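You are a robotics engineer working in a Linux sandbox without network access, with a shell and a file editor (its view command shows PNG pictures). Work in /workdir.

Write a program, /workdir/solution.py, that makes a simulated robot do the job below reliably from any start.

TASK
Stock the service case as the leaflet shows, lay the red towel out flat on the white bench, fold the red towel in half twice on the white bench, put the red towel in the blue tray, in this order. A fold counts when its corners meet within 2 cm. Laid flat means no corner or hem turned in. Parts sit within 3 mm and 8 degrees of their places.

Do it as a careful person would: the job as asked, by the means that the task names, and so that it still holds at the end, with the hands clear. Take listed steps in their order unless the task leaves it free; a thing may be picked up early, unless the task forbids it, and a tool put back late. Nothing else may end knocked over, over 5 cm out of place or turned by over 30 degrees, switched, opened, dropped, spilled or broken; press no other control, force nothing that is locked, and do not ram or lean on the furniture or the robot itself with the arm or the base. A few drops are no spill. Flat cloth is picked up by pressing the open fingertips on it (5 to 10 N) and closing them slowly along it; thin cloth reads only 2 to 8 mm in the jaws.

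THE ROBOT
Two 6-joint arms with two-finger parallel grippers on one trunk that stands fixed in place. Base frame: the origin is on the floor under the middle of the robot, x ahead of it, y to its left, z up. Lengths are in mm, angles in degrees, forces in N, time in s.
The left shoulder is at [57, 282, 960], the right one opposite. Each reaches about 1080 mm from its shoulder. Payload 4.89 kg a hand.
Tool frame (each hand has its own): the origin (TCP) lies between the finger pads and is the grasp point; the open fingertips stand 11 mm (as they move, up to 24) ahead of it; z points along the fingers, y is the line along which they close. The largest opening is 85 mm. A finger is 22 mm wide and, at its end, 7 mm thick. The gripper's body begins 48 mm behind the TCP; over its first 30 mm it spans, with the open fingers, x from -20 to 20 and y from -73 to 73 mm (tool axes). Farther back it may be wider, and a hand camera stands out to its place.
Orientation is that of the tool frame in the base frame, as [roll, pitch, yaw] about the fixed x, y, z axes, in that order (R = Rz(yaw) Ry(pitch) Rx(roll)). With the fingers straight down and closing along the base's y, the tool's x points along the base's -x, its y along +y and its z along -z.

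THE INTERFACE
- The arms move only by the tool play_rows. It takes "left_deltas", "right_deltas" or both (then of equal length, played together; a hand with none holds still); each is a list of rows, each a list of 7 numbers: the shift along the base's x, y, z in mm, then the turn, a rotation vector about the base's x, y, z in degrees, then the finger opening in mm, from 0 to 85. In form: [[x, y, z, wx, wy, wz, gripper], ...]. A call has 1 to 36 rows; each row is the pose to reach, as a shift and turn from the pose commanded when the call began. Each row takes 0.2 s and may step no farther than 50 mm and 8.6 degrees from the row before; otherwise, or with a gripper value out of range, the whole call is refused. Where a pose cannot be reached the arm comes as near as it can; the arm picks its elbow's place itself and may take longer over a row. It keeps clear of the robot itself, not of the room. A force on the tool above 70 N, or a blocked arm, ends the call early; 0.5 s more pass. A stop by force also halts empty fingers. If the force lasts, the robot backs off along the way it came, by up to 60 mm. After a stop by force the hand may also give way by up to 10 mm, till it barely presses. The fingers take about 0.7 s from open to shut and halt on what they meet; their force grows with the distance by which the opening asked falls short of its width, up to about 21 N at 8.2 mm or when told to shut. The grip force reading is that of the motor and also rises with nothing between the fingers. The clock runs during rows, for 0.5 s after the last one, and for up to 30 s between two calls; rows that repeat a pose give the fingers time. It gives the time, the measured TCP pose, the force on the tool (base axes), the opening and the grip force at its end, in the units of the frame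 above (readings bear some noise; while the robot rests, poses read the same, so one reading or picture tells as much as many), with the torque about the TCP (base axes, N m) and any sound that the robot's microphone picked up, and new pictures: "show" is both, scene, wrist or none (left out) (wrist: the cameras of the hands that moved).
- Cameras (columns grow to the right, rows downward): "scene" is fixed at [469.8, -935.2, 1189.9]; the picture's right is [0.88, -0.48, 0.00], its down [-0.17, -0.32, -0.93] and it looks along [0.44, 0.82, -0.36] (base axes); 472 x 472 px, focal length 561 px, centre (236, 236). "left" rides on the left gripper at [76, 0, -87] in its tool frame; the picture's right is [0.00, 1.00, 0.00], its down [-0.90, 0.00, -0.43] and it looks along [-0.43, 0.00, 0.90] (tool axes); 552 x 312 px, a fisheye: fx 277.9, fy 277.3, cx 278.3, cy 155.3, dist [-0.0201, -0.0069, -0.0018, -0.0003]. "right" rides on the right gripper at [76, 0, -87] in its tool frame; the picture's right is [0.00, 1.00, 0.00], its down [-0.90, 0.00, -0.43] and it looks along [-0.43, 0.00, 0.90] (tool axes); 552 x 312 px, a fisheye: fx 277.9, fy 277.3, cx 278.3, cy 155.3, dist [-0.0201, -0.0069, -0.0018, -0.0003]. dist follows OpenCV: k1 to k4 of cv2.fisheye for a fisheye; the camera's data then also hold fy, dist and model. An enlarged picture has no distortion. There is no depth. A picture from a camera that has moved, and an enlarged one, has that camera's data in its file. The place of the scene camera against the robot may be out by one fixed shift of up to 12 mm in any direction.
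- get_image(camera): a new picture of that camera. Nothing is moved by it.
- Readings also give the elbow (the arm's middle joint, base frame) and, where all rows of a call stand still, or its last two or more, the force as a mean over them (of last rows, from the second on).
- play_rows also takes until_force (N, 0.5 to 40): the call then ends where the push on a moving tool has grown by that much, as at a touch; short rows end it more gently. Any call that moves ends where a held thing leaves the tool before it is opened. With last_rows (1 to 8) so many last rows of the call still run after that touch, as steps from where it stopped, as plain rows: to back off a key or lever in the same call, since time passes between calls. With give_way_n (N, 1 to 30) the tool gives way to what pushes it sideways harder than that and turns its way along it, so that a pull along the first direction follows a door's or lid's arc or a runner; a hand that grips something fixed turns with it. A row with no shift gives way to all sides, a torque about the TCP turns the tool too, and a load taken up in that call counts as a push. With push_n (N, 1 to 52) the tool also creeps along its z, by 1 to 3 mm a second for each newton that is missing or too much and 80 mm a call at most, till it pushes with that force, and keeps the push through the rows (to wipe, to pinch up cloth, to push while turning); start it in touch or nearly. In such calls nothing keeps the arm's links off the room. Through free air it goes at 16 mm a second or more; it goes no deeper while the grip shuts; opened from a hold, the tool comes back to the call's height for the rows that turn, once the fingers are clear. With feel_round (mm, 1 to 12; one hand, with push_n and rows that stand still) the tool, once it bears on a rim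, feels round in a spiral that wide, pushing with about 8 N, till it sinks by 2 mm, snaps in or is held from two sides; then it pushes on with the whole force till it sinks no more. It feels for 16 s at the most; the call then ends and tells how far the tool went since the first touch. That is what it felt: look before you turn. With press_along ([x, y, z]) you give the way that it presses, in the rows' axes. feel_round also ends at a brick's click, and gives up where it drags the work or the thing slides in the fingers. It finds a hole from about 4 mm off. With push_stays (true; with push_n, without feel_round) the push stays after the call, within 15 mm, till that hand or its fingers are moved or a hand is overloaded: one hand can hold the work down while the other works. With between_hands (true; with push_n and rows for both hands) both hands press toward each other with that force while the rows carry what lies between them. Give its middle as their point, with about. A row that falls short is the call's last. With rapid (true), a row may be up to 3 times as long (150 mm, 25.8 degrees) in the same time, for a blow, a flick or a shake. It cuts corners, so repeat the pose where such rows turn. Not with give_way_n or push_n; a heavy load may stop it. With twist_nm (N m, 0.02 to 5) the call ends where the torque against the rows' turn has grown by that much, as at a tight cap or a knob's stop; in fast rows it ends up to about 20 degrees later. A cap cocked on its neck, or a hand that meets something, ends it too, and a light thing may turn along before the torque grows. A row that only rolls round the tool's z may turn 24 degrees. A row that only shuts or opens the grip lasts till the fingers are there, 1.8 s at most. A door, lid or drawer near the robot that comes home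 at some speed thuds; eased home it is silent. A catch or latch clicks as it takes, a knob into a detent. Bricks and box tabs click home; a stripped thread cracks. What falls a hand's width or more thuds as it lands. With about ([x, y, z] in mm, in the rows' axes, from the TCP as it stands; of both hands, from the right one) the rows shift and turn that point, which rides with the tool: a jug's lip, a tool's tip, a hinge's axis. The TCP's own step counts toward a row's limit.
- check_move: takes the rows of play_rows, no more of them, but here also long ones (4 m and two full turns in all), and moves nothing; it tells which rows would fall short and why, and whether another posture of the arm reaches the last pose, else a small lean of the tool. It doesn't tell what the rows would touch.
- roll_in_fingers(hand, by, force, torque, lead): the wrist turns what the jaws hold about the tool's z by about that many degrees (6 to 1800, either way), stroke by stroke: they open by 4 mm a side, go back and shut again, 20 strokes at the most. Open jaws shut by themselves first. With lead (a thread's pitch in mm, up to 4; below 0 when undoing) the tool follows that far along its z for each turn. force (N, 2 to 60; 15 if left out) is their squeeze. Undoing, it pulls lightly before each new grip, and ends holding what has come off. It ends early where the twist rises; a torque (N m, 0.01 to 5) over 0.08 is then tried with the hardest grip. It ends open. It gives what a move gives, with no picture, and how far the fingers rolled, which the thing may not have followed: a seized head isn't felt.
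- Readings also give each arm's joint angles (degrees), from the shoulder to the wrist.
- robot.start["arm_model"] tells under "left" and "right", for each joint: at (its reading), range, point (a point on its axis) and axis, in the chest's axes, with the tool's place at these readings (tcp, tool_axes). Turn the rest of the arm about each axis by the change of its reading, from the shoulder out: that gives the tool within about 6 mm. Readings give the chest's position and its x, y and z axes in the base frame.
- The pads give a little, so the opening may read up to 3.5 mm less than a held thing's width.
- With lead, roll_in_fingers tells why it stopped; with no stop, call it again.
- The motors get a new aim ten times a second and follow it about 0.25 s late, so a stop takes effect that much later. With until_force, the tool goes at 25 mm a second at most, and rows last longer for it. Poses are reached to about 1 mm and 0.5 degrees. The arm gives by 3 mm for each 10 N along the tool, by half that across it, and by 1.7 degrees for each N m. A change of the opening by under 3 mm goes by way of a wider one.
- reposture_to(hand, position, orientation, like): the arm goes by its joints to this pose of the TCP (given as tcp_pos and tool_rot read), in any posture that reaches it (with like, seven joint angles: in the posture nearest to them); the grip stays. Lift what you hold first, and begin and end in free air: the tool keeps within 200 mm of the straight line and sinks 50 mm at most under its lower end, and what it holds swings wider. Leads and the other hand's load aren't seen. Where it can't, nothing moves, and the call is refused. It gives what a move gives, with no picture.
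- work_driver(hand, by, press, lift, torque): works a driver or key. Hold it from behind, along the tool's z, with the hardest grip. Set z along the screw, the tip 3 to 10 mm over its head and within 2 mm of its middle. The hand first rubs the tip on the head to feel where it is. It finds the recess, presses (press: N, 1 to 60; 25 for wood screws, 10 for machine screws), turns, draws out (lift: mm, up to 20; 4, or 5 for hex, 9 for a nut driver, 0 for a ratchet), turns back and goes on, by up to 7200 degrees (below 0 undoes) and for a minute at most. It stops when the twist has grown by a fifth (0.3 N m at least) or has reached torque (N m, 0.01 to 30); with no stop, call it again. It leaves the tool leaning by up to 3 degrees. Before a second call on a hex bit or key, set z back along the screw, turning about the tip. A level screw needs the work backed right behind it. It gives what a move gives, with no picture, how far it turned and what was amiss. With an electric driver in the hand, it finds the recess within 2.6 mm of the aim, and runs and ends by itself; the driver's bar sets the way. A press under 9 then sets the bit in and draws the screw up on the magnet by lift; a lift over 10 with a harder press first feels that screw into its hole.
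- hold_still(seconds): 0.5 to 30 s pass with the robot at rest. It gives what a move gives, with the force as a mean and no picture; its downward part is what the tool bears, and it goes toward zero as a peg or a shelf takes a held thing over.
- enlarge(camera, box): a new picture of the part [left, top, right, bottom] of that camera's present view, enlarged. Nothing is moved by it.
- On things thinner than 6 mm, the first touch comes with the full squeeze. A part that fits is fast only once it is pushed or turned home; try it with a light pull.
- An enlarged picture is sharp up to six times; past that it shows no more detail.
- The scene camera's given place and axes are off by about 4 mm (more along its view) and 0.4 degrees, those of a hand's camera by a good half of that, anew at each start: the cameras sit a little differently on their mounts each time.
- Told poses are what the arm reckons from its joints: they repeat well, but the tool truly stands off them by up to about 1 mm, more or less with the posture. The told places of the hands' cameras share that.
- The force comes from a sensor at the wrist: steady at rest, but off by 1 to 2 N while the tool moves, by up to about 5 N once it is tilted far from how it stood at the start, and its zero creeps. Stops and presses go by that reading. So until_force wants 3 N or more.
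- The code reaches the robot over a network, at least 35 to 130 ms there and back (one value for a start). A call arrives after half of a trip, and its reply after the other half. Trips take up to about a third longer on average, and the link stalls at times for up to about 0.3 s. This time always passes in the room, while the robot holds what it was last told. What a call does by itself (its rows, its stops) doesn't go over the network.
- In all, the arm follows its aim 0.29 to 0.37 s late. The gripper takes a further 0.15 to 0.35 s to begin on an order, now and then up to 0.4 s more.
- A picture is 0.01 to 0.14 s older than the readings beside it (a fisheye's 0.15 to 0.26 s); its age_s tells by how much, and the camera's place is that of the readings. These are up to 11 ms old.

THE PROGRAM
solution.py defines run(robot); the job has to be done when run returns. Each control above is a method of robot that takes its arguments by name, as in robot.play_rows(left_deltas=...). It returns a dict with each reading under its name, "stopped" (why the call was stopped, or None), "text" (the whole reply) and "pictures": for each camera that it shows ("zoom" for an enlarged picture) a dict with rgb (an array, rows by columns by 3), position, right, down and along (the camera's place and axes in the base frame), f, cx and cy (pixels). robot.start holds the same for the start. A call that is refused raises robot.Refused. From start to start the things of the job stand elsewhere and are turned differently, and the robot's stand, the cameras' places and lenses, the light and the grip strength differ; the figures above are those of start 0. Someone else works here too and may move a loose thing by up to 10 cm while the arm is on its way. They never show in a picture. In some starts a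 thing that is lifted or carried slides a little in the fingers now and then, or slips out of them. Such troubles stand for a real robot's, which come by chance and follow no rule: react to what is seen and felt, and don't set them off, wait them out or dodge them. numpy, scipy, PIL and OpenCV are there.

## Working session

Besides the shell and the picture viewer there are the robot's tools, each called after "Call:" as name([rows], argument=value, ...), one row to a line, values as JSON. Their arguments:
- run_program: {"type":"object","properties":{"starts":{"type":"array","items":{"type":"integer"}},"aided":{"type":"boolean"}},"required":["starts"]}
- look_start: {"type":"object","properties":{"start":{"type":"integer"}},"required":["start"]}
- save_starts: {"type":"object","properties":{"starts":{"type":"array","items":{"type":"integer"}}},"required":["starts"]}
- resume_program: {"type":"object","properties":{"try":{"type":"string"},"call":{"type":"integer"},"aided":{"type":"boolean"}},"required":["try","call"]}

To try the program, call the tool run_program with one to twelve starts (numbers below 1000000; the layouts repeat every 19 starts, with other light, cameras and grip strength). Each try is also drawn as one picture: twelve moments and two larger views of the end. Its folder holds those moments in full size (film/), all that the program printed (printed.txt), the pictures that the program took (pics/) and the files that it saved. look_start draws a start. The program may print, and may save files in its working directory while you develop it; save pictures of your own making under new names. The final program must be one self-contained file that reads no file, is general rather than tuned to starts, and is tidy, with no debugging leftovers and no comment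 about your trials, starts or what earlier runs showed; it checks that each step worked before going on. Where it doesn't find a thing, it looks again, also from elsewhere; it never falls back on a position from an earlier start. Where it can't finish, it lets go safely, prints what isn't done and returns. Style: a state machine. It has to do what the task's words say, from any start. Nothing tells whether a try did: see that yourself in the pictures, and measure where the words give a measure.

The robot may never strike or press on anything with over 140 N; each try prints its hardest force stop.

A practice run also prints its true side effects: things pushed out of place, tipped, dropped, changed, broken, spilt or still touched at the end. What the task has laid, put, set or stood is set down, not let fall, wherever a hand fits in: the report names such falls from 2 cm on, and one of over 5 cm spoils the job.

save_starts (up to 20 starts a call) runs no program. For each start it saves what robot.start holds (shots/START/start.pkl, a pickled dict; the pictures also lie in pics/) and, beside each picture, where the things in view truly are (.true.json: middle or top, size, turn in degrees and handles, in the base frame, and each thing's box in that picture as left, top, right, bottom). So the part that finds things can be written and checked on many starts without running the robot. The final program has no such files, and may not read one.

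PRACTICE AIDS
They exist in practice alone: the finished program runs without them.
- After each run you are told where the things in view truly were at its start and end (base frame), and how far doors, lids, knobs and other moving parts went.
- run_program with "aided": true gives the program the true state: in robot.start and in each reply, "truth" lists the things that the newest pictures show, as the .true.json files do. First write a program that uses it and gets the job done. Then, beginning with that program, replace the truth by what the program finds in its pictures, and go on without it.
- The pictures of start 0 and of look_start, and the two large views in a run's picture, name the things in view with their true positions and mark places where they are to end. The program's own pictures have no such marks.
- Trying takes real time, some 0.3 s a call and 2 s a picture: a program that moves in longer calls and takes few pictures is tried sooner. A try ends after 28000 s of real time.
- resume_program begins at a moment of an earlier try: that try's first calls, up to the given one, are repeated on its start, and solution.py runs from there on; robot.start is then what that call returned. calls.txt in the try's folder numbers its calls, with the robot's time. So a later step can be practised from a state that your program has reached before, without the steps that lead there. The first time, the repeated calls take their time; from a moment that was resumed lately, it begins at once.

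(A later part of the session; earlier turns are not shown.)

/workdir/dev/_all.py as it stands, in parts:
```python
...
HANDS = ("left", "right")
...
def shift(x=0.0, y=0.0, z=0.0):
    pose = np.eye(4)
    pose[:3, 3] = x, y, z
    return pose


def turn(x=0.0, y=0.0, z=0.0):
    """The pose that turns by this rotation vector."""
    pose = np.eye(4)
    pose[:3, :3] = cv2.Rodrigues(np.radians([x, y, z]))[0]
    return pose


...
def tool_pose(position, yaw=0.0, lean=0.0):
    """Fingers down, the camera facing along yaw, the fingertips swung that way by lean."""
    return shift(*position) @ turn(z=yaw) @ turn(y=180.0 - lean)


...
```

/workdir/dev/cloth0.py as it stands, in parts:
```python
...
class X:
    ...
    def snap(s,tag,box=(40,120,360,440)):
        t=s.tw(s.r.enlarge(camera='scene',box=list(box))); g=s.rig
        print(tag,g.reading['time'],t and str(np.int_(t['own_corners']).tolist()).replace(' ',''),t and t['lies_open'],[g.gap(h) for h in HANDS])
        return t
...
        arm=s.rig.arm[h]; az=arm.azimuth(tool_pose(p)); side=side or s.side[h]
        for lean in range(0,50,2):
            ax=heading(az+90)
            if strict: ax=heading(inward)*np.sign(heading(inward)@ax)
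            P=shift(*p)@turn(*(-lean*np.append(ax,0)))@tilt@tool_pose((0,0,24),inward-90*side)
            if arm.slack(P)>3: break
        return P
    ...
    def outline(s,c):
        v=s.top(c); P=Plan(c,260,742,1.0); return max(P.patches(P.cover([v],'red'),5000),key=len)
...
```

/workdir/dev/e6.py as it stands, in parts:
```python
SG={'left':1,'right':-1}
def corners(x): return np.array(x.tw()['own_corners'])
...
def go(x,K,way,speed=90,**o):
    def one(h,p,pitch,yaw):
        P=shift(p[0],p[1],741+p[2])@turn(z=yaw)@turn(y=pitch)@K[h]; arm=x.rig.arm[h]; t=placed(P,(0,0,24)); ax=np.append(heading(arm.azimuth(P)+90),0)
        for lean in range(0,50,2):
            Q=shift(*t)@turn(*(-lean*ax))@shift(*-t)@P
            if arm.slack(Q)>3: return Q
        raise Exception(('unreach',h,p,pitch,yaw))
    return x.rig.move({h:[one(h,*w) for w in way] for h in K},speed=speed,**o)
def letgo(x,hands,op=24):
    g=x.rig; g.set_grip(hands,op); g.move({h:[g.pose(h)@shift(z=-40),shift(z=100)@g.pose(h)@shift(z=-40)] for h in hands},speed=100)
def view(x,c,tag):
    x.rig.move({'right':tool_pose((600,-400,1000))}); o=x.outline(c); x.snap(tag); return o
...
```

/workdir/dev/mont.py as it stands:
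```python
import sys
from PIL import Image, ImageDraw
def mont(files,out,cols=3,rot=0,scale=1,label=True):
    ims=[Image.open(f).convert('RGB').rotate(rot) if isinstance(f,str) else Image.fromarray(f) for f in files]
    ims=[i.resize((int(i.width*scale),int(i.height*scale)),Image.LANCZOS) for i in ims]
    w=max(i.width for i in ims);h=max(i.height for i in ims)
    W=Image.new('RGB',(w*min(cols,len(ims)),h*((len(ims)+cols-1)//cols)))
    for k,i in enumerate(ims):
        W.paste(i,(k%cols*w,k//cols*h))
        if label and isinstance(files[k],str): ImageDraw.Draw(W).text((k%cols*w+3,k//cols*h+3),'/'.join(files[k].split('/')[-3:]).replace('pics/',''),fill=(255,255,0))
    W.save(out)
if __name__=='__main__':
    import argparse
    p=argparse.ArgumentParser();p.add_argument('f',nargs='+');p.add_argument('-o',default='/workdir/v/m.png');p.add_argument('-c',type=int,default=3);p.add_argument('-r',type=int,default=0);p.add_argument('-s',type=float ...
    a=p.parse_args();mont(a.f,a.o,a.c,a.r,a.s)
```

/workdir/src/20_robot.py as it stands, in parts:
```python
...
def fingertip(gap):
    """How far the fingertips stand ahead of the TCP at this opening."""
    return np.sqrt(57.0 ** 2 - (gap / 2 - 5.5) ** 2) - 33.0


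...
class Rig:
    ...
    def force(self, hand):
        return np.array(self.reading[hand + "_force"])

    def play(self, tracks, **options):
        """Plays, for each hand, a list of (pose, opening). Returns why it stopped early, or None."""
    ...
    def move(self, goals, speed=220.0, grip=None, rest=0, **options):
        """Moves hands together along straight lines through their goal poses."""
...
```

```bash
cd /workdir && cat src/50_finding.py dev/lib.py dev/hook.py dev/mk.sh dev/resume.py
```

```text
# ---------------------------------------------------------------- finding things

class Plan:
    """A level sheet of square cells onto which pictures are laid, as if seen from above."""

    def __init__(self, middle, half, z, cell=2.0):
        self.corner, self.cell = np.asarray(middle[:2], float) - half, cell
        x, y = np.meshgrid(*(np.arange(0, 2 * h, cell) for h in np.broadcast_to(half, 2)))
        self.points = np.dstack([x + self.corner[0], y + self.corner[1], np.full(x.shape, z)])

    def to_bench(self, cells):
        return np.asarray(cells) * self.cell + self.corner

    def to_cells(self, points):
        return (np.asarray(points)[..., :2] - self.corner) / self.cell

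    def lay(self, view, image):
        """The image of a view on the sheet, and the cells that the view shows."""
        pixels = np.float32(view.project(self.points))
        return (cv2.remap(np.float32(image), pixels, None, cv2.INTER_LINEAR),
                cv2.remap(np.float32(view.past_hand()), pixels, None, cv2.INTER_NEAREST) > 0)

    def cover(self, views, *colours):
        """The cells that have one of the colours in most of the views that show them."""
        votes = 0.0
        for view in views:
            found, shown = self.lay(view, np.any([view.mask(colour) for colour in colours], axis=0))
            votes = votes + shown * (found - 0.5)
        return np.uint8(votes > 0)

    def patches(self, cover, least):
        """The outlines of the patches with at least this area."""
        outlines, _ = cv2.findContours(cover, cv2.RETR_EXTERNAL, cv2.CHAIN_APPROX_NONE)
        return [self.to_bench(o[:, 0]) for o in outlines if cv2.contourArea(o) * self.cell ** 2 >= least]


def disc(radius):
    return cv2.getStructuringElement(cv2.MORPH_ELLIPSE, (2 * int(radius) + 1,) * 2)


def on_bench(bench, points, margin=0.0):
    return (np.abs(placed(inverse(bench), points)[..., :2]) < np.subtract(BENCH_HALF, margin)).all(-1)


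def find_bench(views):
    """The pose of the bench top, from its front edge and its ends."""
    guess = shift(950, 0, BENCH_HEIGHT)
    for axis, reach in ((0, 120), (1, 260), (0, 12)):
        shifts = np.outer(np.arange(-reach, reach, 2.0), np.eye(3)[axis])
        match = edge_match(BENCH, guess, shifts, views, 3.0)
        guess = shift(*shifts[match.argmax()]) @ guess
    return refine(BENCH, guess, views, (5, 5, 0.01, 1), reaches=(6, 4, 3))


def find_container(shape, colours, bench, views, others=()):
    """Finds the case or the tray by its colours. Returns (likeness, pose)."""
    plan = Plan(bench[:3, 3], BENCH_HALF, bench[2, 3] + 0.7 * shape.height, 3.0)
    cover = cv2.morphologyEx(plan.cover(views, *colours), cv2.MORPH_CLOSE, disc(2))
    half = np.array(shape.pieces[0].half)
    best, guesses = (0.0, None), []
    for yaw in range(0, 180, 6):
        local = np.abs(placed(turn(z=-yaw), Plan((0, 0), 181.5, 0, plan.cell).points + (1.5, 1.5, 0))[..., :2])
        inner, outer = (local < half).all(-1), (local < half + 18).all(-1)
        stencil = inner / inner.sum() - (outer & ~inner) / (outer & ~inner).sum()
        _, fit, _, cell = cv2.minMaxLoc(cv2.filter2D(np.float32(cover), -1, stencil, borderType=cv2.BORDER_REPLICATE))
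        guesses.append((fit, yaw, plan.to_bench(cell)))
    fit, yaw, middle = max(guesses, key=lambda guess: guess[0])
    if fit < 0.4:
        return best
    middle = shift(*middle, bench[2, 3])
    views = best_views(views, placed(middle @ turn(z=yaw), shape.points[::20]))
    for flip in (0, 180):
        _, pose = search(shape, [middle @ turn(z=yaw + flip + d) for d in range(-6, 7, 2)], views, 14, 2, others)
        pose = refine(shape, pose, views, others=others)
        best = max(best, (edge_match(shape, pose, np.zeros((1, 3)), views, 1.5, others)[0], pose), key=lambda b: b[0])
    return best


def best_views(views, points, count=3):
    def worth(view):
        return view.shows(points).mean() ** 2 * view.f / length(points.mean(0) - view.pose[:3, 3])
    ranked = sorted(views, key=worth, reverse=True)[:count]
    return [view for view in ranked if worth(view) >= 0.5 * worth(ranked[0])]


def calibrate(case, views, pad_views):
    """The error of a hand camera's mount and the pose of the case, from pictures of the case and of the pads."""
    def mount(x):
        return shift(*x[:3]) @ turn(*x[3:6])

    def scene(x):
        items = [(CASE, slid(case, x[6:]), view) for view in views]
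        items += [(PAD, view.tool @ shift(0, side * (view.gap / 2 + PAD_INSET), fingertip(view.gap)) @ turn(y=90), view)
                  for view in pad_views for side in (1, -1)]
        return [(shape, pose, view, view.told @ mount(x)) for shape, pose, view in items]

    x = align(scene, [3, 3, 3, 0.4, 0.4, 0.4, 10, 10, 5, 5], (7, 5, 4, 3, 2, 1.5, 1.2, 1.0, 0.8))
    return mount(x), slid(case, x[6:])


def upright_guesses(part, spot):
    return [shift(*spot) @ turn(z=yaw) for yaw in np.arange(0, max(part.period, 1), 10)]


def fit_part(part, guesses, views, reach, others=()):
    """The best fit of a part near the guesses. Returns (likeness, pose)."""
    _, pose = search(part.shape, guesses, views, reach, 2.0, others)
    _, pose = search(part.shape, [slid(pose, (0, 0, 0, yaw)) for yaw in range(-6, 7, 3)], views, 2.1, 0.7, others)
    pose = refine(part.shape, pose, views, others=others, reaches=(1.5, 1.0, 0.7, 0.5))
    return likeness(part.shape, pose, views, others), pose


def spots(part, bench, views):
    """Places on the bench where the views show a patch of the part's colour."""
    colour, height = part.mark
    found = []
    for view in views:
        for point in view.blobs(colour, bench[2, 3] + height, *((6, 90) if colour == "hole" else (40, 9000))):
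            if on_bench(bench, point, -15) and all(length(point[:2] - other[:2]) > 9 for other in found):
                found.append(np.append(point[:2], bench[2, 3]))
    return found


import glob,json,sys,os,pickle
sys.path.insert(0,'/workdir/dev')
exec(compile(''.join(open(f).read() for f in sorted(glob.glob('/workdir/src/*.py'))),'/workdir/dev/_all.py','exec'))
open('/workdir/dev/_all.py','w').write(''.join(open(f).read() for f in sorted(glob.glob('/workdir/src/*.py'))))
from PIL import Image
from mont import mont
np.set_printoptions(precision=2,suppress=True,linewidth=170)
TOOLCAM=shift(76,0,-87); TOOLCAM[:3,:3]=np.array([[0,1,0],[-.9026,0,-.4305],[-.4305,0,.9026]]).T
def loadview(f,gap=85,mount=np.eye(4),balance=(1,1,1)):
    c=json.load(open(f[:-3]+'json')); c['rgb']=np.array(Image.open(f).convert('RGB'))
    v=View(c,None,gap,mount,balance); v.tool=v.told@inverse(TOOLCAM); v.file=f; return v
def draw(v,items,scale=1,gamma=.8,others=(),crop=None):
    im=cv2.resize((255*np.clip(v.rgb/255.,0,1)**gamma).astype(np.uint8),None,fx=scale,fy=scale,interpolation=cv2.INTER_CUBIC)
    for shape,pose in items:
        for u in v.project(placed(pose,v.outline(shape,pose,others)[0])):
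            x,y=np.round((u+.5)*scale-.5).astype(int); im[y:y+1+(scale>1.4),x:x+1+(scale>1.4)]=(0,255,255)
    return np.ascontiguousarray(im[::-1,::-1])
def loadrun(d,sel=None):
    Z=sorted(glob.glob(d+'/pics/*zoom.png'),key=lambda f:int(f.split('/')[-1].split('_')[0])); out=[]
    for l,f in zip(open(d+'/views.jsonl'),Z):
        m=json.loads(l)
        if sel and not sel(m): continue
        v=loadview(f,m['gap'],np.array(m['err']),m['bal']); v.tool=np.array(m['tool']); v.m=m; v.tag=m['tag']; v.hand=m['hand']; v.n=m['n']; out.append(v)
    return out
def truth(s):
    T={}
    for f in glob.glob(f'/workdir/shots/{s%19}/pics/*.true.json'):
        for t in json.load(open(f))['things']: T[t['name']]=t
    return T
def tpose(t): return shift(*(t.get('centre') or t['top'])[:2],740)@turn(z=t['yaw'])

# ---- development only: log every view
import pickle as _pk, json as _js
_LOG=open('views.jsonl','w'); _TAG=['']; _N=[0]
_look=Rig.look
def _logged(self,hand,box):
    v=_look(self,hand,box)
    import sys as _s
    f=_s._getframe(1); names=[]
    while f and len(names)<4:
        if not f.f_code.co_name.startswith(('<','look_at')): names.append(f.f_code.co_name)
        f=f.f_back
    v.n=_N[0]
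    _LOG.write(_js.dumps(dict(n=_N[0],tag=_TAG[0],by=names,hand=hand,t=self.reading['time'],tool=v.tool.tolist(),gap=v.gap,err=self.mount_error[hand].tolist(),bal=list(self.balance[hand])))+'\n'); _LOG.flush(); _N[0]+=1
    return v
Rig.look=_logged

_play=Rig.play
def _checked(self,tracks,**o):
    r=_play(self,tracks,**o)
    if not o and (r or any(length((self.pose(h)-t[-1][0])[:3,3])>8 for h,t in tracks.items())):
        print('SHORT',self.reading['time'],[l for l in self.reading['text'].split('\n') if len(l.split(':')[0])>20 and 'joints allow' not in l],r)
    return r
Rig.play=_checked
#!/bin/sh
cd /workdir; cat src/*.py dev/hook.py "$@" > solution.py; python3 -c "import ast;ast.parse(open('solution.py').read())"

_MODEL={'left': {'at': [0.96, 18.25, 0.0, 91.82, 110.01, 90.0, 1.01], 'range': [[-170.0, 170.0], [-95.0, 112.0], [0.0, 0.0], [2.0, 164.0], [-66.0, 273.0], [-170.0, 170.0], [-175.0, 175.0]], 'point': [[60.0, 420.0, 0.0], [57.7, 282.0, 0.0], [57.7, 282.0, 0.0], [192.9, 410.8, 403.6], [561.1, 404.6, 269.2], [559.0, 277.6, 269.2], [658.9, 276.0, 169.1]], 'axis': [[0.0, 0.0, -1.0], [0.0167, 0.9999, 0.0], [0.0, 0.0, 0.0], [0.0167, 0.9999, 0.0], [-0.0167, -0.9999, 0.0], [0.9999, -0.0167, -0.001], [0.001, -0.0001, 1.0]], 'slides': [False, False, False, False, False, False, False], 'tcp': [658.7, 276.0, 27.0], 'tool_axes': [[-1.0, -0.0009, 0.001], [-0.0009, 1.0, 0.0001], [-0.001, 0.0001, -1.0]]}, 'right': {'at': [9.05, 20.06, 0.0, 79.81, 99.88, 89.98, 9.02], 'range': [[-170.0, 170.0], [-95.0, 112.0], [0.0, 0.0], [2.0, 164.0], [-66.0, 273.0], [-170.0, 170.0], [-175.0, 175.0]], 'point': [[60.0, -420.0, 0.0], [38.3, -283.7, 0.0], [38.3, -283.7, 0.0], [202.9, -390.2, 399.2], [584.3, -329.4, 332.1], [564.3, -204.0, 332.1], [663.1, -188.2, 232.1]], 'axis': [[0.0, 0.0,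 1.0], [-0.1573, 0.9876, 0.0], [0.0, 0.0, 0.0], [-0.1573, 0.9876, 0.0], [0.1573, -0.9876, 0.0], [-0.9876, -0.1573, -0.0003], [0.0002, 0.0004, -1.0]], 'slides': [False, False, False, False, False, False, False], 'tcp': [663.1, -188.2, 90.0], 'tool_axes': [[-1.0, -0.0006, -0.0002], [-0.0006, 1.0, 0.0004], [0.0002, 0.0004, -1.0]]}}
_init=Rig.__init__
def _resumed(self,robot):
    st=robot.start
    if len(st.get('pictures',{}))<3 or 'arm_model' not in st:
        st.update(robot.play_rows(left_deltas=[[0,0,0,0,0,0,85]],right_deltas=[[0,0,0,0,0,0,85]],show='both')); st['arm_model']=_MODEL
    _init(self,robot)
Rig.__init__=_resumed
```

```bash
cd /workdir && cat dev/cloth0.py dev/e1.py dev/e6.py dev/aided1.py dev/collect.py dev/t2.py
```

```text
# ---- cloth experiment helpers
class X:
    def __init__(s,robot):
        s.r=robot; st=dict(robot.start)
        if 'arm_model' not in st: print('keys',list(st))
        s.rig=Rig(robot); s.side={}
    def tw(s,rep=None):
        rep=rep or s.r.get_image(camera='scene')
        for t in rep.get('truth',[]):
            if t['name']=='red towel': return t
    def snap(s,tag,box=(40,120,360,440)):
        t=s.tw(s.r.enlarge(camera='scene',box=list(box))); g=s.rig
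        print(tag,g.reading['time'],t and str(np.int_(t['own_corners']).tolist()).replace(' ',''),t and t['lies_open'],[g.gap(h) for h in HANDS])
        return t
    def pose(s,h,p,inward,tilt=np.eye(4),side=None,strict=False):
        arm=s.rig.arm[h]; az=arm.azimuth(tool_pose(p)); side=side or s.side[h]
        for lean in range(0,50,2):
            ax=heading(az+90)
            if strict: ax=heading(inward)*np.sign(heading(inward)@ax)
            P=shift(*p)@turn(*(-lean*np.append(ax,0)))@tilt@tool_pose((0,0,24),inward-90*side)
            if arm.slack(P)>3: break
        return P
    def pinch(s,jobs,op=48,push=6,steps=11,ins=32,tilt=np.eye(4),sides=None):
        g=s.rig; P={}
        for h,(c,inward,later) in jobs.items():
            p=np.append(c+ins*heading(inward),740); az=g.arm[h].azimuth(tool_pose(p)); mid=inward+wrapped(later-inward)/2
            s.side[h]=sides[h] if sides else 1 if abs(wrapped(mid-90-az))<90 else -1
            q=s.pose(h,p,inward,turn(*(-1.5*np.append(heading(inward+90),0))),strict=True); low=placed(q,[(a,b,fingertip(op)) for a in(-11,11) for b in(-op/2-7,op/2+7)])[:,2].min()
            P[h]=shift(z=742-low)@q
        g.move({h:[shift(z=90)@p,shift(z=25)@p] for h,p in P.items()},grip=op)
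        g.move(P,speed=50)
        g.play({h:[(shift(*(heading(jobs[h][1])*(op-o)/2))@g.pose(h),o) for o in [op]*4+list(np.linspace(op,0,steps+1)[1:])+[0,0]] for h in P},push_n=push); print([g.force(h) for h in P])
        g.move({h:shift(z=6)@g.pose(h) for h in P})
    def letgo(s,hands,op=30,back=45):
        g=s.rig; g.play({h:[(g.pose(h)@shift(y=-s.side[h]*o/2),o) for o in [0,*np.linspace(0,op,4),op,op]] for h in hands})
        g.move({h:[g.pose(h)@shift(z=-back),shift(z=100)@g.pose(h)@shift(z=-back)] for h in hands},speed=100)
    def tip(s,h): return placed(s.rig.pose(h),(0,0,24))
    def top(s,c,h='left'):
        g=s.rig; g.move({h:tool_pose((c[0]+10,c[1],1150),0,-8)},grip=85,rest=2); _TAG[0]='top'
        return g.look(h,[148,0,408,230])
    def outline(s,c):
        v=s.top(c); P=Plan(c,260,742,1.0); return max(P.patches(P.cover([v],'red'),5000),key=len)
def inward(o,p):
    n=o[abs(length(o-p)-25)<2]; return bearing(n.mean(0)-p)
def flatten(x):
    g=x.rig; t=x.tw(); o=x.outline(t['centre']); CY=190
    A=np.array(t['own_corners'][1][:2]); Q=o[length(o-A).argmax()]
    x.pinch({'left':(Q,inward(o,Q),-90),'right':(A,inward(o,A),135)})
    L,R=g.pose('left'),g.pose('right'); d=length((L-R)[:2,3])
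    def both(cx,z,d,a=90): return {'left':x.pose('left',(cx,CY+d/2,740+z),-a),'right':x.pose('right',(cx,CY-d/2,740+z),a)}
    g.move({'left':shift(z=150)@L,'right':shift(z=150)@R},speed=120)
    g.move(both(750,330,330),speed=120)
    g.move(both(750,330,430),speed=25,until_force=3); d=length(x.tip('left')-x.tip('right'))-15
    g.move(both(860,230,d),speed=100,rest=2)
    g.move(both(660,15,d),speed=80)
    g.move(both(650,3,d),speed=50); g.set_grip(['left'],44,2); g.move({'left':shift(z=150)@g.pose('left')})
    o=x.outline((760,CY)); D=o[o[:,0].argmax()]
    x.pinch({'left':(D,inward(o,D),-135)})
    L,R=g.pose('left'),g.pose('right')
    g.move({'left':shift(z=150)@L,'right':shift(z=150)@R},speed=120); CY=140
    g.move(both(700,350,230,135),speed=120,rest=2)
    g.move(both(700,350,330,135),speed=25,until_force=3); d=length(x.tip('left')-x.tip('right'))-10; print(d)
    g.move(both(560,330,d,135),speed=100,rest=2)
    g.move(both(570,220,d,135),speed=100,rest=2)
    g.move(both(750,120,d,135),speed=80)
    g.move(both(925,20,d,135),speed=80)
    g.move(both(945,3,d,135),speed=50); g.set_grip(HANDS,44,2); g.move({h:shift(z=120)@g.pose(h) for h in HANDS})
    g.move({'right':tool_pose((650,-200,1000))}); o=x.outline((760,CY))
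    return o
SG={'left':1,'right':-1}
def corners(x): return np.array(x.tw()['own_corners'])
def slide(x):
    g=x.rig; C=corners(x)[:,:2]; C=C[np.argsort(C[:,0])][:2]; r,l=C[np.argsort(C[:,1])]; N={'left':l,'right':r}
    P={h:tool_pose((N[h][0]+45,N[h][1]-SG[h]*35,743+fingertip(24))) for h in HANDS}
    g.move({h:[shift(z=90)@p,shift(z=20)@p] for h,p in P.items()},grip=24); g.move(P,speed=50)
    g.play({h:[(shift(x=(578-N[h][0])*u)@P[h],24) for u in [0]*6+list(np.linspace(0,1,8))+[1]] for h in HANDS},push_n=4)
    g.move({h:shift(z=60)@g.pose(h) for h in HANDS}); x.snap('slid')
def take(x,l,r,hands=HANDS,inset=16,splay=15,z=741,cam=SG):
    g=x.rig; B=shift(*((l+r)/2)[:2],z); N={'left':l,'right':r}
    K={h:shift(594-B[0,3],N[h][1]-B[1,3]-SG[h]*inset)@turn(z=-cam[h]*splay)@tool_pose((0,0,0),0,90)@turn(z=cam[h]*90)@shift(z=-24) for h in hands}
    B2=shift(600,0,z)@turn(y=30)@shift(-600,0,-z)@B
    def at(h,dx,dz,op):
        F=B2@K[h]@shift(z=24); return shift(dx,0,dz)@F@shift(0,np.sign(F[2,1])*op/2,-fingertip(op))
    g.move({h:[at(h,-35,60,60),at(h,-35,-38,60)] for h in hands},grip=60)
    g.move({h:[at(h,0,-38,60),at(h,0,-2,60)] for h in hands},speed=50)
    g.play({h:[(at(h,0,-2,o),o) for o in [*np.linspace(50,0,6),0,0,0]] for h in hands}); g.look('left',[178,112,378,312])
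    print([g.gap(h) for h in hands]); assert all(g.gap(h)>.3 for h in hands)
    return K,B
def go(x,K,way,speed=90,**o):
    def one(h,p,pitch,yaw):
        P=shift(p[0],p[1],741+p[2])@turn(z=yaw)@turn(y=pitch)@K[h]; arm=x.rig.arm[h]; t=placed(P,(0,0,24)); ax=np.append(heading(arm.azimuth(P)+90),0)
        for lean in range(0,50,2):
            Q=shift(*t)@turn(*(-lean*ax))@shift(*-t)@P
            if arm.slack(Q)>3: return Q
        raise Exception(('unreach',h,p,pitch,yaw))
    return x.rig.move({h:[one(h,*w) for w in way] for h in K},speed=speed,**o)
def letgo(x,hands,op=24):
    g=x.rig; g.set_grip(hands,op); g.move({h:[g.pose(h)@shift(z=-40),shift(z=100)@g.pose(h)@shift(z=-40)] for h in hands},speed=100)
def view(x,c,tag):
    x.rig.move({'right':tool_pose((600,-400,1000))}); o=x.outline(c); x.snap(tag); return o
def fold1(x):
    C=corners(x); i=np.argsort(C[:,0]); r,l=C[i[:2]][np.argsort(C[i[:2],1])]; K,B=take(x,l,r,splay=10,cam={'left':-1,'right':-1}); cy=B[1,3]; L=350; W=l[1]-r[1]; cx=578+W/2; y0=210
    go(x,K,[((600,cy,60),35,0),((700,cy,200),70,0),((cx+60,cy,L+25),90,0),((cx,cy+40,L+25),90,-30),((cx,y0,L+25),90,-60),((cx,y0+45,L+15),90,-90)],rest=3); x.snap('turned')
    go(x,K,[((cx,y0-25,L-20),90,-90),((cx,y0-L/2-35,L/2-15),90,-90),((cx,y0-L/4,L/4+15),70,-90)],speed=70); x.snap('half')
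    b=corners(x)[i[2:]]; b=b[np.argsort(b[:,0])]; m=b.mean(0); yaw=bearing(b[1]-b[0])-90
    go(x,K,[((m[0],m[1]-4,20),55,yaw)],speed=60); letgo(x,HANDS); return view(x,(730,140),'folded')
def fold2(x,o):
    n=o[o[:,0]<615]; l,r=np.array([578,n[:,1].max()]),np.array([578,n[:,1].min()]); K,B=take(x,l,r,z=742); cy=B[1,3]; L=300; i=np.argsort(corners(x)[:,0])[2:]
    go(x,K,[((600,cy,60),35,0),((700,cy,180),70,0),((760,cy,L+25),90,0),((570,cy,L+25),90,0),((570,cy,L-70),90,0)],rest=2); x.snap('hang')
    go(x,K,[((578+L/2+35,cy,L/2-15),90,0),((578+L/4,cy,L/4+15),50,0)],speed=70); x.snap('half')
    b=corners(x)[i].mean(0)
    go(x,K,[((b[0],b[1]-(l[1]-cy),16),30,0)],speed=60); letgo(x,HANDS); return view(x,(700,140),'folded')
def run(robot):
    x=X(robot); slide(x); o=fold1(x); o=fold2(x,o)
    n=o[o[:,0]<615]; l,r=np.array([578,n[:,1].max()]),np.array([578,n[:,1].min()]); K,B=take(x,l,r,['left'],60,0,744); cy=B[1,3]
    go(x,K,[((600,cy,60),30,0),((700,cy,200),45,0)],rest=2); x.snap('lifted')
import time,pickle
PARTS=[('swab tube',64,47,4,19,19,82,36),('rod oil bottle',0,47,4,26,26,76,24),('belt carton',-64,47,4,50,22,70,32),
('fuse carton',64,0,4,36,18,40,19),('grease pot',0,0,4,40,40,37,19),('spare feed motor',-64,0,4,31,31,58,20),
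('small tape roll',64,-47,16,43,43,19,2),('idler spring',0,-47,4,15,15,42,14),('flanged idler',-64,-47,16,26,26,18,1.5)]
def pts(a,b,h,rnd):
    t=np.linspace(0,2*np.pi,24,endpoint=False); c,s=np.cos(t),np.sin(t)
    if not rnd: m=np.maximum(abs(c),abs(s)); c,s=c/m,s/m
    return np.vstack([np.c_[c*a/2,s*b/2,z+0*t] for z in np.linspace(0,h,int(h/8)+2)])
def tp(t): return shift(*t['centre'][:2],t['foot_top_z'][0])@turn(z=t['yaw'])
def run(robot):
    rig=Rig(robot); H='right'; arm=rig.arm[H]; T={}
    def upd(r):
        for t in r['truth']: T[t['name']]=t
    def look():
        upd(robot.get_image(camera=H))
    def rel(n,tag):
        look(); t=T[n]; print('   ',tag,rig.reading['time'],np.round(placed(inverse(rig.pose(H)),t['centre']),1),t['centre'],'tilt',t['tilt'],'gap',rig.gap(H),rig.reading['right_grip_force'],rig.reading['stopped'],[l for l in rig.reading['text'].split('\n') if 'sound' in l or 'heard' in l])
    upd(robot.start)
    for n,px,py,pz,a,b,h,tz in PARTS:
        look()
        rnd='carton' not in n
        def plan():
            C=tp(T['service case']); P=tp(T[n])
            u=np.linspace(-1,1,40)
            obs=[placed(tp(t),pts(*t['size'],'carton' not in k)) for k,t in T.items() if k!=n and 'foot_top_z' in t and k not in('service case','blue tray')]
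            obs+=[placed(C,np.c_[u*101,s*76+0*u,22+0*u]) for s in(1,-1)]+[placed(C,np.c_[s*101+0*u,76*u,22+0*u]) for s in(1,-1)]
            obs=np.vstack(obs)
            def rate(B,yaw,lean,w,op):
                G=tool_pose(B[:3,3]+[0,0,tz+11*abs(np.sin(np.radians(lean)))+8*np.cos(np.radians(lean))],yaw,lean)@shift(z=8-fingertip(w))
                s=min(arm.slack(G),arm.slack(shift(z=110)@G))
                if s<0: return -99,G
                o=obs[length(obs-G[:3,3])<200]
                c=hand_distance(hand_boxes(w+op),placed(inverse(G),o)).min() if len(o) else 20
                return min(c,8)+min(s,15)*.1-abs(wrapped(yaw))*.01-abs(lean)*.04-(20 if c<1 else 0),G
            best=(-1e9,)
            for lean in (0,8,15,22,30):
                if rnd:
                    p=max((rate(P,y,lean,a,20) for y in range(-165,181,15)),key=lambda x:x[0]); q=max((rate(C@shift(px,py,pz),y,lean,a,6) for y in range(-165,181,15)),key=lambda x:x[0])
                    if p[0]+q[0]>best[0]: best=(p[0]+q[0],p[1],q[1],a,lean)
                else:
                    for k in range(4):
                        for f in (0,180):
                            w=(b,a)[k%2]; p=rate(P,T[n]['yaw']+90*k,lean,w,20); q=rate(C@shift(px,py,pz),T['service case']['yaw']+90*k+f,lean,w,6)
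                            if p[0]+q[0]>best[0]: best=(p[0]+q[0],p[1],q[1],w,lean)
            return best
        s,G,Q,w,lean=plan()
        rig.move({H:shift(z=110)@G},grip=w+20); c0=T[n]['centre']; look()
        if length(np.array(c0)-T[n]['centre'])>2:
            print('MOVED',n,c0,T[n]['centre']); s,G,Q,w,lean=plan(); rig.move({H:shift(z=110)@G},grip=w+20)
        print(n,round(s,1),'lean',lean,'err',np.round(rig.pose(H)[:3,3]-G[:3,3]-[0,0,110],1))
        rig.move({H:G},speed=120); e=rig.pose(H)[:3,3]-G[:3,3]; rig.settle(H,G); print('    err',e.round(1),(rig.pose(H)[:3,3]-G[:3,3]).round(1))
        rig.set_grip([H],0); rel(n,'grip')
        robot.enlarge(camera=H,box=[178,112,378,312])
        rig.move({H:shift(z=105)@G},speed=150); rel(n,'lift')
        rig.move({H:shift(z=100)@Q}); rel(n,'carry')
        if rig.gap(H)<5: continue
        rig.move({H:shift(z=36)@Q},speed=120); rel(n,'hover')
        robot.enlarge(camera=H,box=[178,112,378,312])
        goal=placed(tp(T['service case']),[px,py,0]); d=goal-T[n]['centre']
        if length(d[:2])>2: print('    correct',d); Q=shift(*d[:2])@Q
        rig.settle(H,shift(z=33)@Q)
        f0=rig.force(H)
        rig.move({H:shift(z=-6)@Q},speed=25,until_force=5); print('    dz',(rig.pose(H)[:3,3]-Q[:3,3]).round(1),rig.force(H)-f0); rel(n,'down')
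        rig.set_grip([H],w+6)
        rig.move({H:shift(z=110)@Q},speed=150); look()
        print('    END',placed(inverse(tp(T['service case'])),T[n]['centre']).round(1)-[px,py,0],T[n]['foot_top_z'],T[n]['tilt'])
def run(robot):
    rig=Rig(robot); T={t['name']:t for t in robot.start['truth']}
    _TAG[0]='survey'
    rows=[(680,0),(820,5),(880,25)]
    for ys,rr in (((130,-450),rows),((450,-130),rows[::-1])):
        for x,lean in rr:
            rig.move({h:tool_pose((x,y,1030),0,lean) for h,y in zip(HANDS,ys)},rest=1)
            for h,y in zip(HANDS,ys):
                if length(rig.pose(h)[:3,3]-(x,y,1030))>4: print('short',h,x,y,rig.arm[h].slack(tool_pose((x,y,1030),0,lean)))
                for box in([68,0,298,215],[258,0,488,215]): rig.look(h,box)
    _TAG[0]='calib'; H='right'; arm=rig.arm[H]
    c=np.array(T['service case']['centre']); az=arm.azimuth(tool_pose(c))
    for D,side in((130,-25),(240,25)):
        for lean in range(10,60,2):
            P=tool_pose(c,az+side,lean)@shift(z=-D)
            if arm.slack(P)>10: break
        print(D,lean)
        for roll in(-100,0,100)[::1 if D<200 else -1]:
            rig.move({H:P@turn(z=roll)},rest=1)
            if length(rig.pose(H)[:3,3]-P[:3,3])>4: print('short',D,roll)
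            rig.look_at(H,c+grid(100,100)*[1,1,0],10)
    _TAG[0]='pads'
    rig.move({H:tool_pose((750,-250,1000)),'left':tool_pose((750,100,1000))})
    for g in(85,45,15):
        rig.set_grip(HANDS,g); rig.move({h:rig.pose(h) for h in HANDS})
        for h in HANDS: rig.look_at(h,placed(rig.pose(h),hand_boxes(rig.gap(h))[[0,4]].reshape(-1,3)),10)
    _TAG[0]='close'
    for p in leaflet():
        c=np.array(T[p.name]['centre']); az=arm.azimuth(tool_pose(c))
        for lean in range(0,60,3):
            P=tool_pose((*c[:2],870),az,lean)
            if arm.slack(P)>5: break
        rig.move({H:P},grip=85,rest=1); rig.look_at(H,c,50)
from lib import *
import time
for d in sorted(glob.glob('runs/006_*')):
    s=int(d.split('start')[1]); T=truth(s); V=loadrun(d); S=[v for v in V if v.tag=='survey']; t0=time.time()
    b=find_bench(S); t1=time.time()
    mc,c=find_container(CASE,('dark','brass'),b,S); mt,t=find_container(TRAY,('blue',),b,S)
    def err(P,n): return np.r_[(P-tpose(T[n]))[:3,3],wrapped(bearing(P[:3,0])-T[n]['yaw'])]
    print(s,'bench',b[:2,3],round(bearing(b[:3,0]),1),'case',round(mc,2),err(c,'service case'),'tray',round(mt,2),err(t,'blue tray'),round(t1-t0,1),round(time.time()-t1,1))
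    C=[v for v in V if v.tag=='calib']; P=[v for v in V if v.tag=='pads' and v.hand=='right']; t1=time.time()
    M,c2=calibrate(c,C,[]); K=inverse(C[0].tool)@C[0].told
    for v in C+P: v.pose=v.told@M
    print('   mount(tool)',K[:3,:3]@M[:3,3],K[:3,:3]@rotation_vector(M),err(c2,'service case'),round(likeness(CASE,c2,C),2),round(time.time()-t1,1))
    print('   per view',np.array([(refine(CASE,c2,[v],(5,5,5,5),reaches=(1.5,1,.8))-c2)[:3,3] for v in C]).T.ravel())
    o=[]
    for v in P:
        def sc(x): return [(PAD,v.tool@shift(x[3],x[0]+s*(v.gap/2+PAD_INSET+x[1]),fingertip(v.gap)+x[2])@turn(y=90),v,v.pose) for s in(1,-1)]
        o.append(align(sc,[3,3,3,.01],(2,1.5,1,.6,.4,.3))[:3])
    print('   pads y,inset,z',*o)
    pickle.dump((b,c2,M),open(d+'/cal.pkl','wb'))
```

View /workdir/start0/pics/000_scene.png

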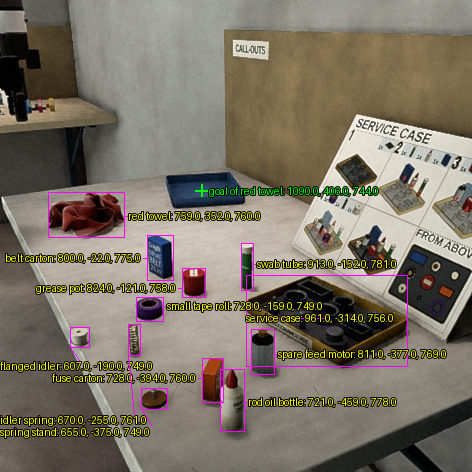

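```bash
cd /workdir && for r in 019 020 021; do echo $r; cat runs/${r}_start1/printed.txt | cut -c1-200; wc -l runs/${r}_start1/calls.txt; done; cut -c1-110 runs/021_start1/calls.txt | tail -45
```

```text
019
slid 107.0 [[580,8,734],[926,12,741],[932,295,741],[589,302,724]] 0.98 [23.7, 24.4]
SHORT 113.5 [] None
SHORT 114.5 ['left hand out of reach, approached as far as the arm can: row 1 (row 1: joint 4 at its end (1 is at the shoulder); short by 5.0 mm and 4.0 degrees)'] None
unreach left (np.float64(725.0), 275, 365) 90 -90
SHORT 127.1 ['left hand out of reach, approached as far as the arm can: row 5 (row 5: joint 3 at its end (1 is at the shoulder); short by 3.0 mm and 2.0 degrees)'] None
turned 127.1 [[580,8,734],[926,12,741],[932,295,741],[589,302,724]] 0.98 [0.0, 0.0]
unreach left (np.float64(725.0), 205, 330) 90 -90
unreach left (np.float64(725.0), 142.5, 102.5) 70 -90
SHORT 128.1 ['left hand out of reach, approached as far as the arm can: row 1 (row 1: joint 3 at its end (1 is at the shoulder); short by 7.0 mm and 2.0 degrees)'] None
half 128.1 [[580,8,734],[926,12,741],[932,295,741],[589,302,724]] 0.98 [0.0, 0.0]
folded 152.3 [[580,8,734],[927,6,741],[932,295,741],[589,302,724]] 0.98 [84.8, 23.9]
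SHORT 159.1 ['left hand out of reach, approached as far as the arm can: row 1 (row 1: joint 4 at its end (1 is at the shoulder); short by 17.0 mm and 5.0 degrees)'] None
SHORT 160.2 ['left hand out of reach, approached as far as the arm can: row 2 (row 2: joint 4 at its end (1 is at the shoulder); short by 11.0 mm and 1.0 degrees)'] None
hang 172.9 [[580,8,734],[927,6,741],[932,295,741],[589,302,724]] 0.98 [0.0, 0.0]
half 178.8 [[580,8,734],[927,6,741],[932,295,741],[589,302,724]] 0.98 [0.0, 0.0]
SHORT 185.1 ['the right forearm leant on something, up to 51 N', 'hardest press of base, trunk or arm so far: 60 N', 'stopped in row 20 (right hand): the arm was blocked (forearm on something outside)
folded 200.1 [[580,8,734],[927,6,741],[932,295,741],[589,302,724]] 0.98 [85.3, 23.9]
SHORT 205.9 ['left hand out of reach, approached as far as the arm can: row 24 (row 24: joint 4 at its end (1 is at the shoulder); short by 15.0 mm and 4.0 degrees)', 'hardest press of base, trunk or 
SHORT 207.6 ['left hand out of reach, approached as far as the arm can: row 5 (row 5: joint 4 at its end (1 is at the shoulder); short by 11.0 mm and 1.0 degrees)', 'hardest press of base, trunk or ar
lifted 214.3 [[580,8,734],[927,6,741],[932,295,741],[589,302,724]] 0.98 [0.0, 23.9]
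86 runs/019_start1/calls.txt
020
slid 107.0 [[580,8,733],[925,12,741],[932,295,741],[589,302,724]] 0.98 [23.7, 24.4]
[0.0, 1.5]
Traceback (most recent call last):
  File "solution.py", line 926, in run
    x=X(robot); slide(x); o=fold1(x); o=fold2(x,o)
                            ~~~~~^^^
  File "solution.py", line 914, in fold1
    C=corners(x); i=np.argsort(C[:,0]); r,l=C[i[:2]][np.argsort(C[i[:2],1])]; K,B=take(x,l,r,splay=10,cam={'left':-1,'right':-1}); cy=B[1,3]; L=350; W=l[1]-r[1]; cx=578+W/2; y0=210
                                                                                  ~~~~^^^^^^^^^^^^^^^^^^^^^^^^^^^^^^^^^^^^^^^^^^^
  File "solution.py", line 899, in take
    print([g.gap(h) for h in hands]); assert all(g.gap(h)>.3 for h in hands)
                                             ~~~^^^^^^^^^^^^^^^^^^^^^^^^^^^^
AssertionError
46 runs/020_start1/calls.txt
021
slid 107.0 [[580,9,733],[925,13,741],[931,296,741],[589,303,724]] 0.98 [23.7, 24.4]
[10.4, 2.0]
turned 129.1 [[578,254,1111],[590,250,762],[872,234,766],[868,255,1098]] 0.08 [2.8, 2.0]
half 137.0 [[579,126,851],[590,215,746],[876,208,742],[867,119,836]] 0.53 [2.8, 2.0]
SHORT 143.7 ['right hand out of reach, approached as far as the arm can: row 3 (row 3: joint 3 at its end (1 is at the shoulder); short by 6.0 mm and 0.0 degrees)'] None
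folded 151.2 [[589,228,746],[586,217,743],[875,217,741],[879,218,742]] 0.5 [85.3, 23.9]
[3.2, 2.8]
hang 172.4 [[571,226,964],[570,225,969],[568,218,673],[567,212,669]] 0.05 [2.8, 2.4]
half 178.4 [[657,226,827],[654,224,829],[583,221,675],[584,216,669]] 0.23 [2.8, 2.4]
folded 196.6 [[579,215,739],[575,211,735],[586,215,657],[587,213,654]] 0.19 [85.3, 23.7]
[2.8]
lifted 211.4 [[691,213,937],[679,199,930],[613,234,765],[584,234,703]] 0.22 [2.8, 23.7]
83 runs/021_start1/calls.txt
39 105.9 s play_rows
40 107.0 s play_rows
41 107.1 s enlarge
42 107.2 s get_image
43 112.8 s play_rows
44 115.1 s play_rows
45 117.7 s play_rows
46 117.8 s enlarge
47 125.8 s play_rows
48 129.1 s play_rows
49 129.2 s enlarge
50 137.0 s play_rows
51 137.1 s enlarge
52 137.2 s get_image
53 140.3 s play_rows
54 142.3 s play_rows
55 143.7 s play_rows
56 148.1 s play_rows
57 151.2 s play_rows
58 151.4 s enlarge
59 151.6 s enlarge
60 157.6 s play_rows
61 159.9 s play_rows
62 162.5 s play_rows
63 162.6 s enlarge
64 162.7 s get_image
65 170.7 s play_rows
66 172.4 s play_rows
67 172.5 s enlarge
68 178.4 s play_rows
69 178.5 s enlarge
70 178.6 s get_image
71 181.4 s play_rows
72 183.3 s play_rows
73 185.7 s play_rows
74 190.8 s play_rows
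75 196.6 s play_rows
76 196.7 s enlarge
77 196.9 s enlarge
78 202.7 s play_rows
79 205.0 s play_rows
80 207.6 s play_rows
81 207.6 s enlarge
82 211.4 s play_rows
83 211.5 s enlarge
```

```bash
cd /workdir && sed '/^def run/,$d' dev/e6.py > dev/e6lib.py && cat > dev/e7.py <<'EOF'
def fold2(x,o):
    n=o[o[:,0]<615]; l,r=np.array([578,n[:,1].max()]),np.array([578,n[:,1].min()]); K,B=take(x,l,r,z=742); cy=B[1,3]; L=297; i=np.argsort(corners(x)[:,0])[2:]; x0=640
    go(x,K,[((600,cy,60),35,0),((700,cy,180),70,0),((760,cy,L+25),90,0),((x0-45,cy,L+15),90,0)],rest=3); x.snap('hang')
    go(x,K,[((x0+25,cy,L-20),90,0),((x0+L/2+35,cy,L/2-15),90,0),((x0+L/4,cy,L/4+15),60,0)],speed=70); x.snap('half')
    for h in HANDS: x.r.get_image(camera=h)
    b=corners(x)[i].mean(0)
    go(x,K,[((b[0]+4,b[1]-(l[1]-cy),20),50,0)],speed=60)
    for h in HANDS: x.r.get_image(camera=h)
    letgo(x,HANDS); return view(x,(700,140),'folded')
def slide2(x,o,push=4):
    g=x.rig; x0=o[:,0].min(); N={'left':(x0,o[:,1].max()),'right':(x0,o[:,1].min())}
    P={h:tool_pose((N[h][0]+50,N[h][1]-SG[h]*22,752),-SG[h]*90,12)@turn(z=180)@shift(z=-fingertip(24)) for h in HANDS}
    g.move({h:[shift(z=90)@p,shift(z=20)@p] for h,p in P.items()},grip=24); g.move(P,speed=50)
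    g.play({h:[(shift(x=(578-N[h][0])*u)@P[h],24) for u in [0]*6+list(np.linspace(0,1,12))+[1]] for h in HANDS},push_n=push); print([g.force(h) for h in HANDS])
    g.move({h:shift(z=60)@g.pose(h) for h in HANDS}); return view(x,(700,140),'slid')
def run(robot):
    x=X(robot); o=x.outline((730,140)); o=fold2(x,o); o=slide2(x,o)
    n=o[o[:,0]<615]; l,r=np.array([578,n[:,1].max()]),np.array([578,n[:,1].min()]); K,B=take(x,l,r,['left'],60,0,744); cy=B[1,3]
    go(x,K,[((600,cy,60),30,0),((700,cy,200),45,0)],rest=2); x.snap('lifted')
EOF
dev/mk.sh dev/resume.py dev/cloth0.py dev/e6lib.py dev/e7.py
```

```text
(no output)
```

Call:
resume_program(try="021_start1", call=57, aided=true)

```text
start 1: the program ran to its end; ended at 233 s after 38 calls; force stops 0; side effects: shop towel is still touched; picture: runs/022_start1/film.png
truly, at the start (base frame, mm): service case middle [914.0, -401.0, 756.0], turned 98.0 degrees; belt carton middle [660.0, -487.0, 775.0], turned -102.0 degrees; rod oil bottle middle [696.0, -93.0, 778.0], turned 159.0 degrees; swab tube middle [813.0, -169.0, 781.0], turned -68.0 degrees; spare feed motor middle [883.0, -123.0, 769.0], turned -146.0 degrees; grease pot middle [774.0, -358.0, 758.0], turned -99.0 degrees; fuse carton middle [648.0, -161.0, 760.0], turned 15.0 degrees; flanged idler middle [754.0, -468.0, 749.0], turned -153.0 degrees; idler spring middle [725.0, -166.0, 761.0], turned 46.0 degrees; small tape roll middle [713.0, -272.0, 749.0], turned 177.0 degrees; red towel middle [751.0, 323.0, 760.0], its own corners [[713.0, 338.0, 741.0], [693.0, 201.0, 742.0], [776.0, 234.0, 776.0], [816.0, 439.0, 741.0]], 34% lying open; white bench top [945.0, 50.0, 740.0], turned -90.0 degrees; blue tray top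 [1107.0, 302.0, 744.0], turned -85.0 degrees; spring stand middle [655.0, -375.0, 749.0], turned 0.0 degrees
truly, at the end (base frame, mm): service case middle [914.0, -401.0, 756.0], turned 98.0 degrees; belt carton middle [660.0, -487.0, 775.0], turned -102.0 degrees; rod oil bottle middle [696.0, -93.0, 778.0], turned 159.0 degrees; swab tube middle [813.0, -169.0, 781.0], turned -68.0 degrees; spare feed motor middle [883.0, -123.0, 769.0], turned -146.0 degrees; grease pot middle [774.0, -358.0, 758.0], turned -99.0 degrees; fuse carton middle [648.0, -161.0, 760.0], turned 15.0 degrees; flanged idler middle [754.0, -468.0, 749.0], turned -153.0 degrees; idler spring middle [725.0, -166.0, 761.0], turned 46.0 degrees; small tape roll middle [713.0, -272.0, 749.0], turned 177.0 degrees; red towel middle [719.0, 145.0, 860.0], its own corners [[713.0, 214.0, 932.0], [711.0, 211.0, 937.0], [697.0, 214.0, 934.0], [707.0, 219.0, 926.0]], 13% lying open; white bench top [945.0, 50.0, 740.0], turned -90.0 degrees; blue tray top [1107.0, 302.0, 744.0], turned -85.0 degrees; spring stand middle [655.0, -375.0, 749.0], turned 0.0 degrees
[3.2, 2.8]
hang 173.3 [[596,225,1047],[595,224,1052],[588,218,756],[586,212,752]] 0.05 [2.8, 2.4]
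half 180.4 [[717,225,826],[714,223,829],[616,213,751],[622,216,752]] 0.31 [2.8, 2.4]
folded 199.2 [[618,213,750],[612,210,751],[603,215,743],[610,221,743]] 0.27 [85.3, 23.7]
[array([ 2. , -0.6,  2.9]), array([ 1.9, -0.6,  4.4])]
slid 218.0 [[598,213,749],[591,210,750],[583,214,742],[590,220,743]] 0.27 [85.3, 23.7]
[4.3]
lifted 232.8 [[713,214,932],[711,211,936],[697,214,934],[707,219,926]] 0.13 [4.1, 23.7]
```

```bash
cd /workdir && ls runs/022_start1/pics/*.png && python3 dev/mont.py $(ls runs/022_start1/pics/*.png | tail -n +5) -c 4 -s 0.7
```

```text
runs/022_start1/pics/080_left.png
runs/022_start1/pics/080_right.png
runs/022_start1/pics/080_scene.png
runs/022_start1/pics/082_zoom.png
runs/022_start1/pics/087_zoom.png
runs/022_start1/pics/088_scene.png
runs/022_start1/pics/090_zoom.png
runs/022_start1/pics/093_zoom.png
runs/022_start1/pics/094_left.png
runs/022_start1/pics/095_right.png
runs/022_start1/pics/096_scene.png
runs/022_start1/pics/098_left.png
runs/022_start1/pics/099_right.png
runs/022_start1/pics/105_zoom.png
runs/022_start1/pics/106_zoom.png
runs/022_start1/pics/115_zoom.png
runs/022_start1/pics/116_zoom.png
runs/022_start1/pics/120_zoom.png
runs/022_start1/pics/123_zoom.png
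```

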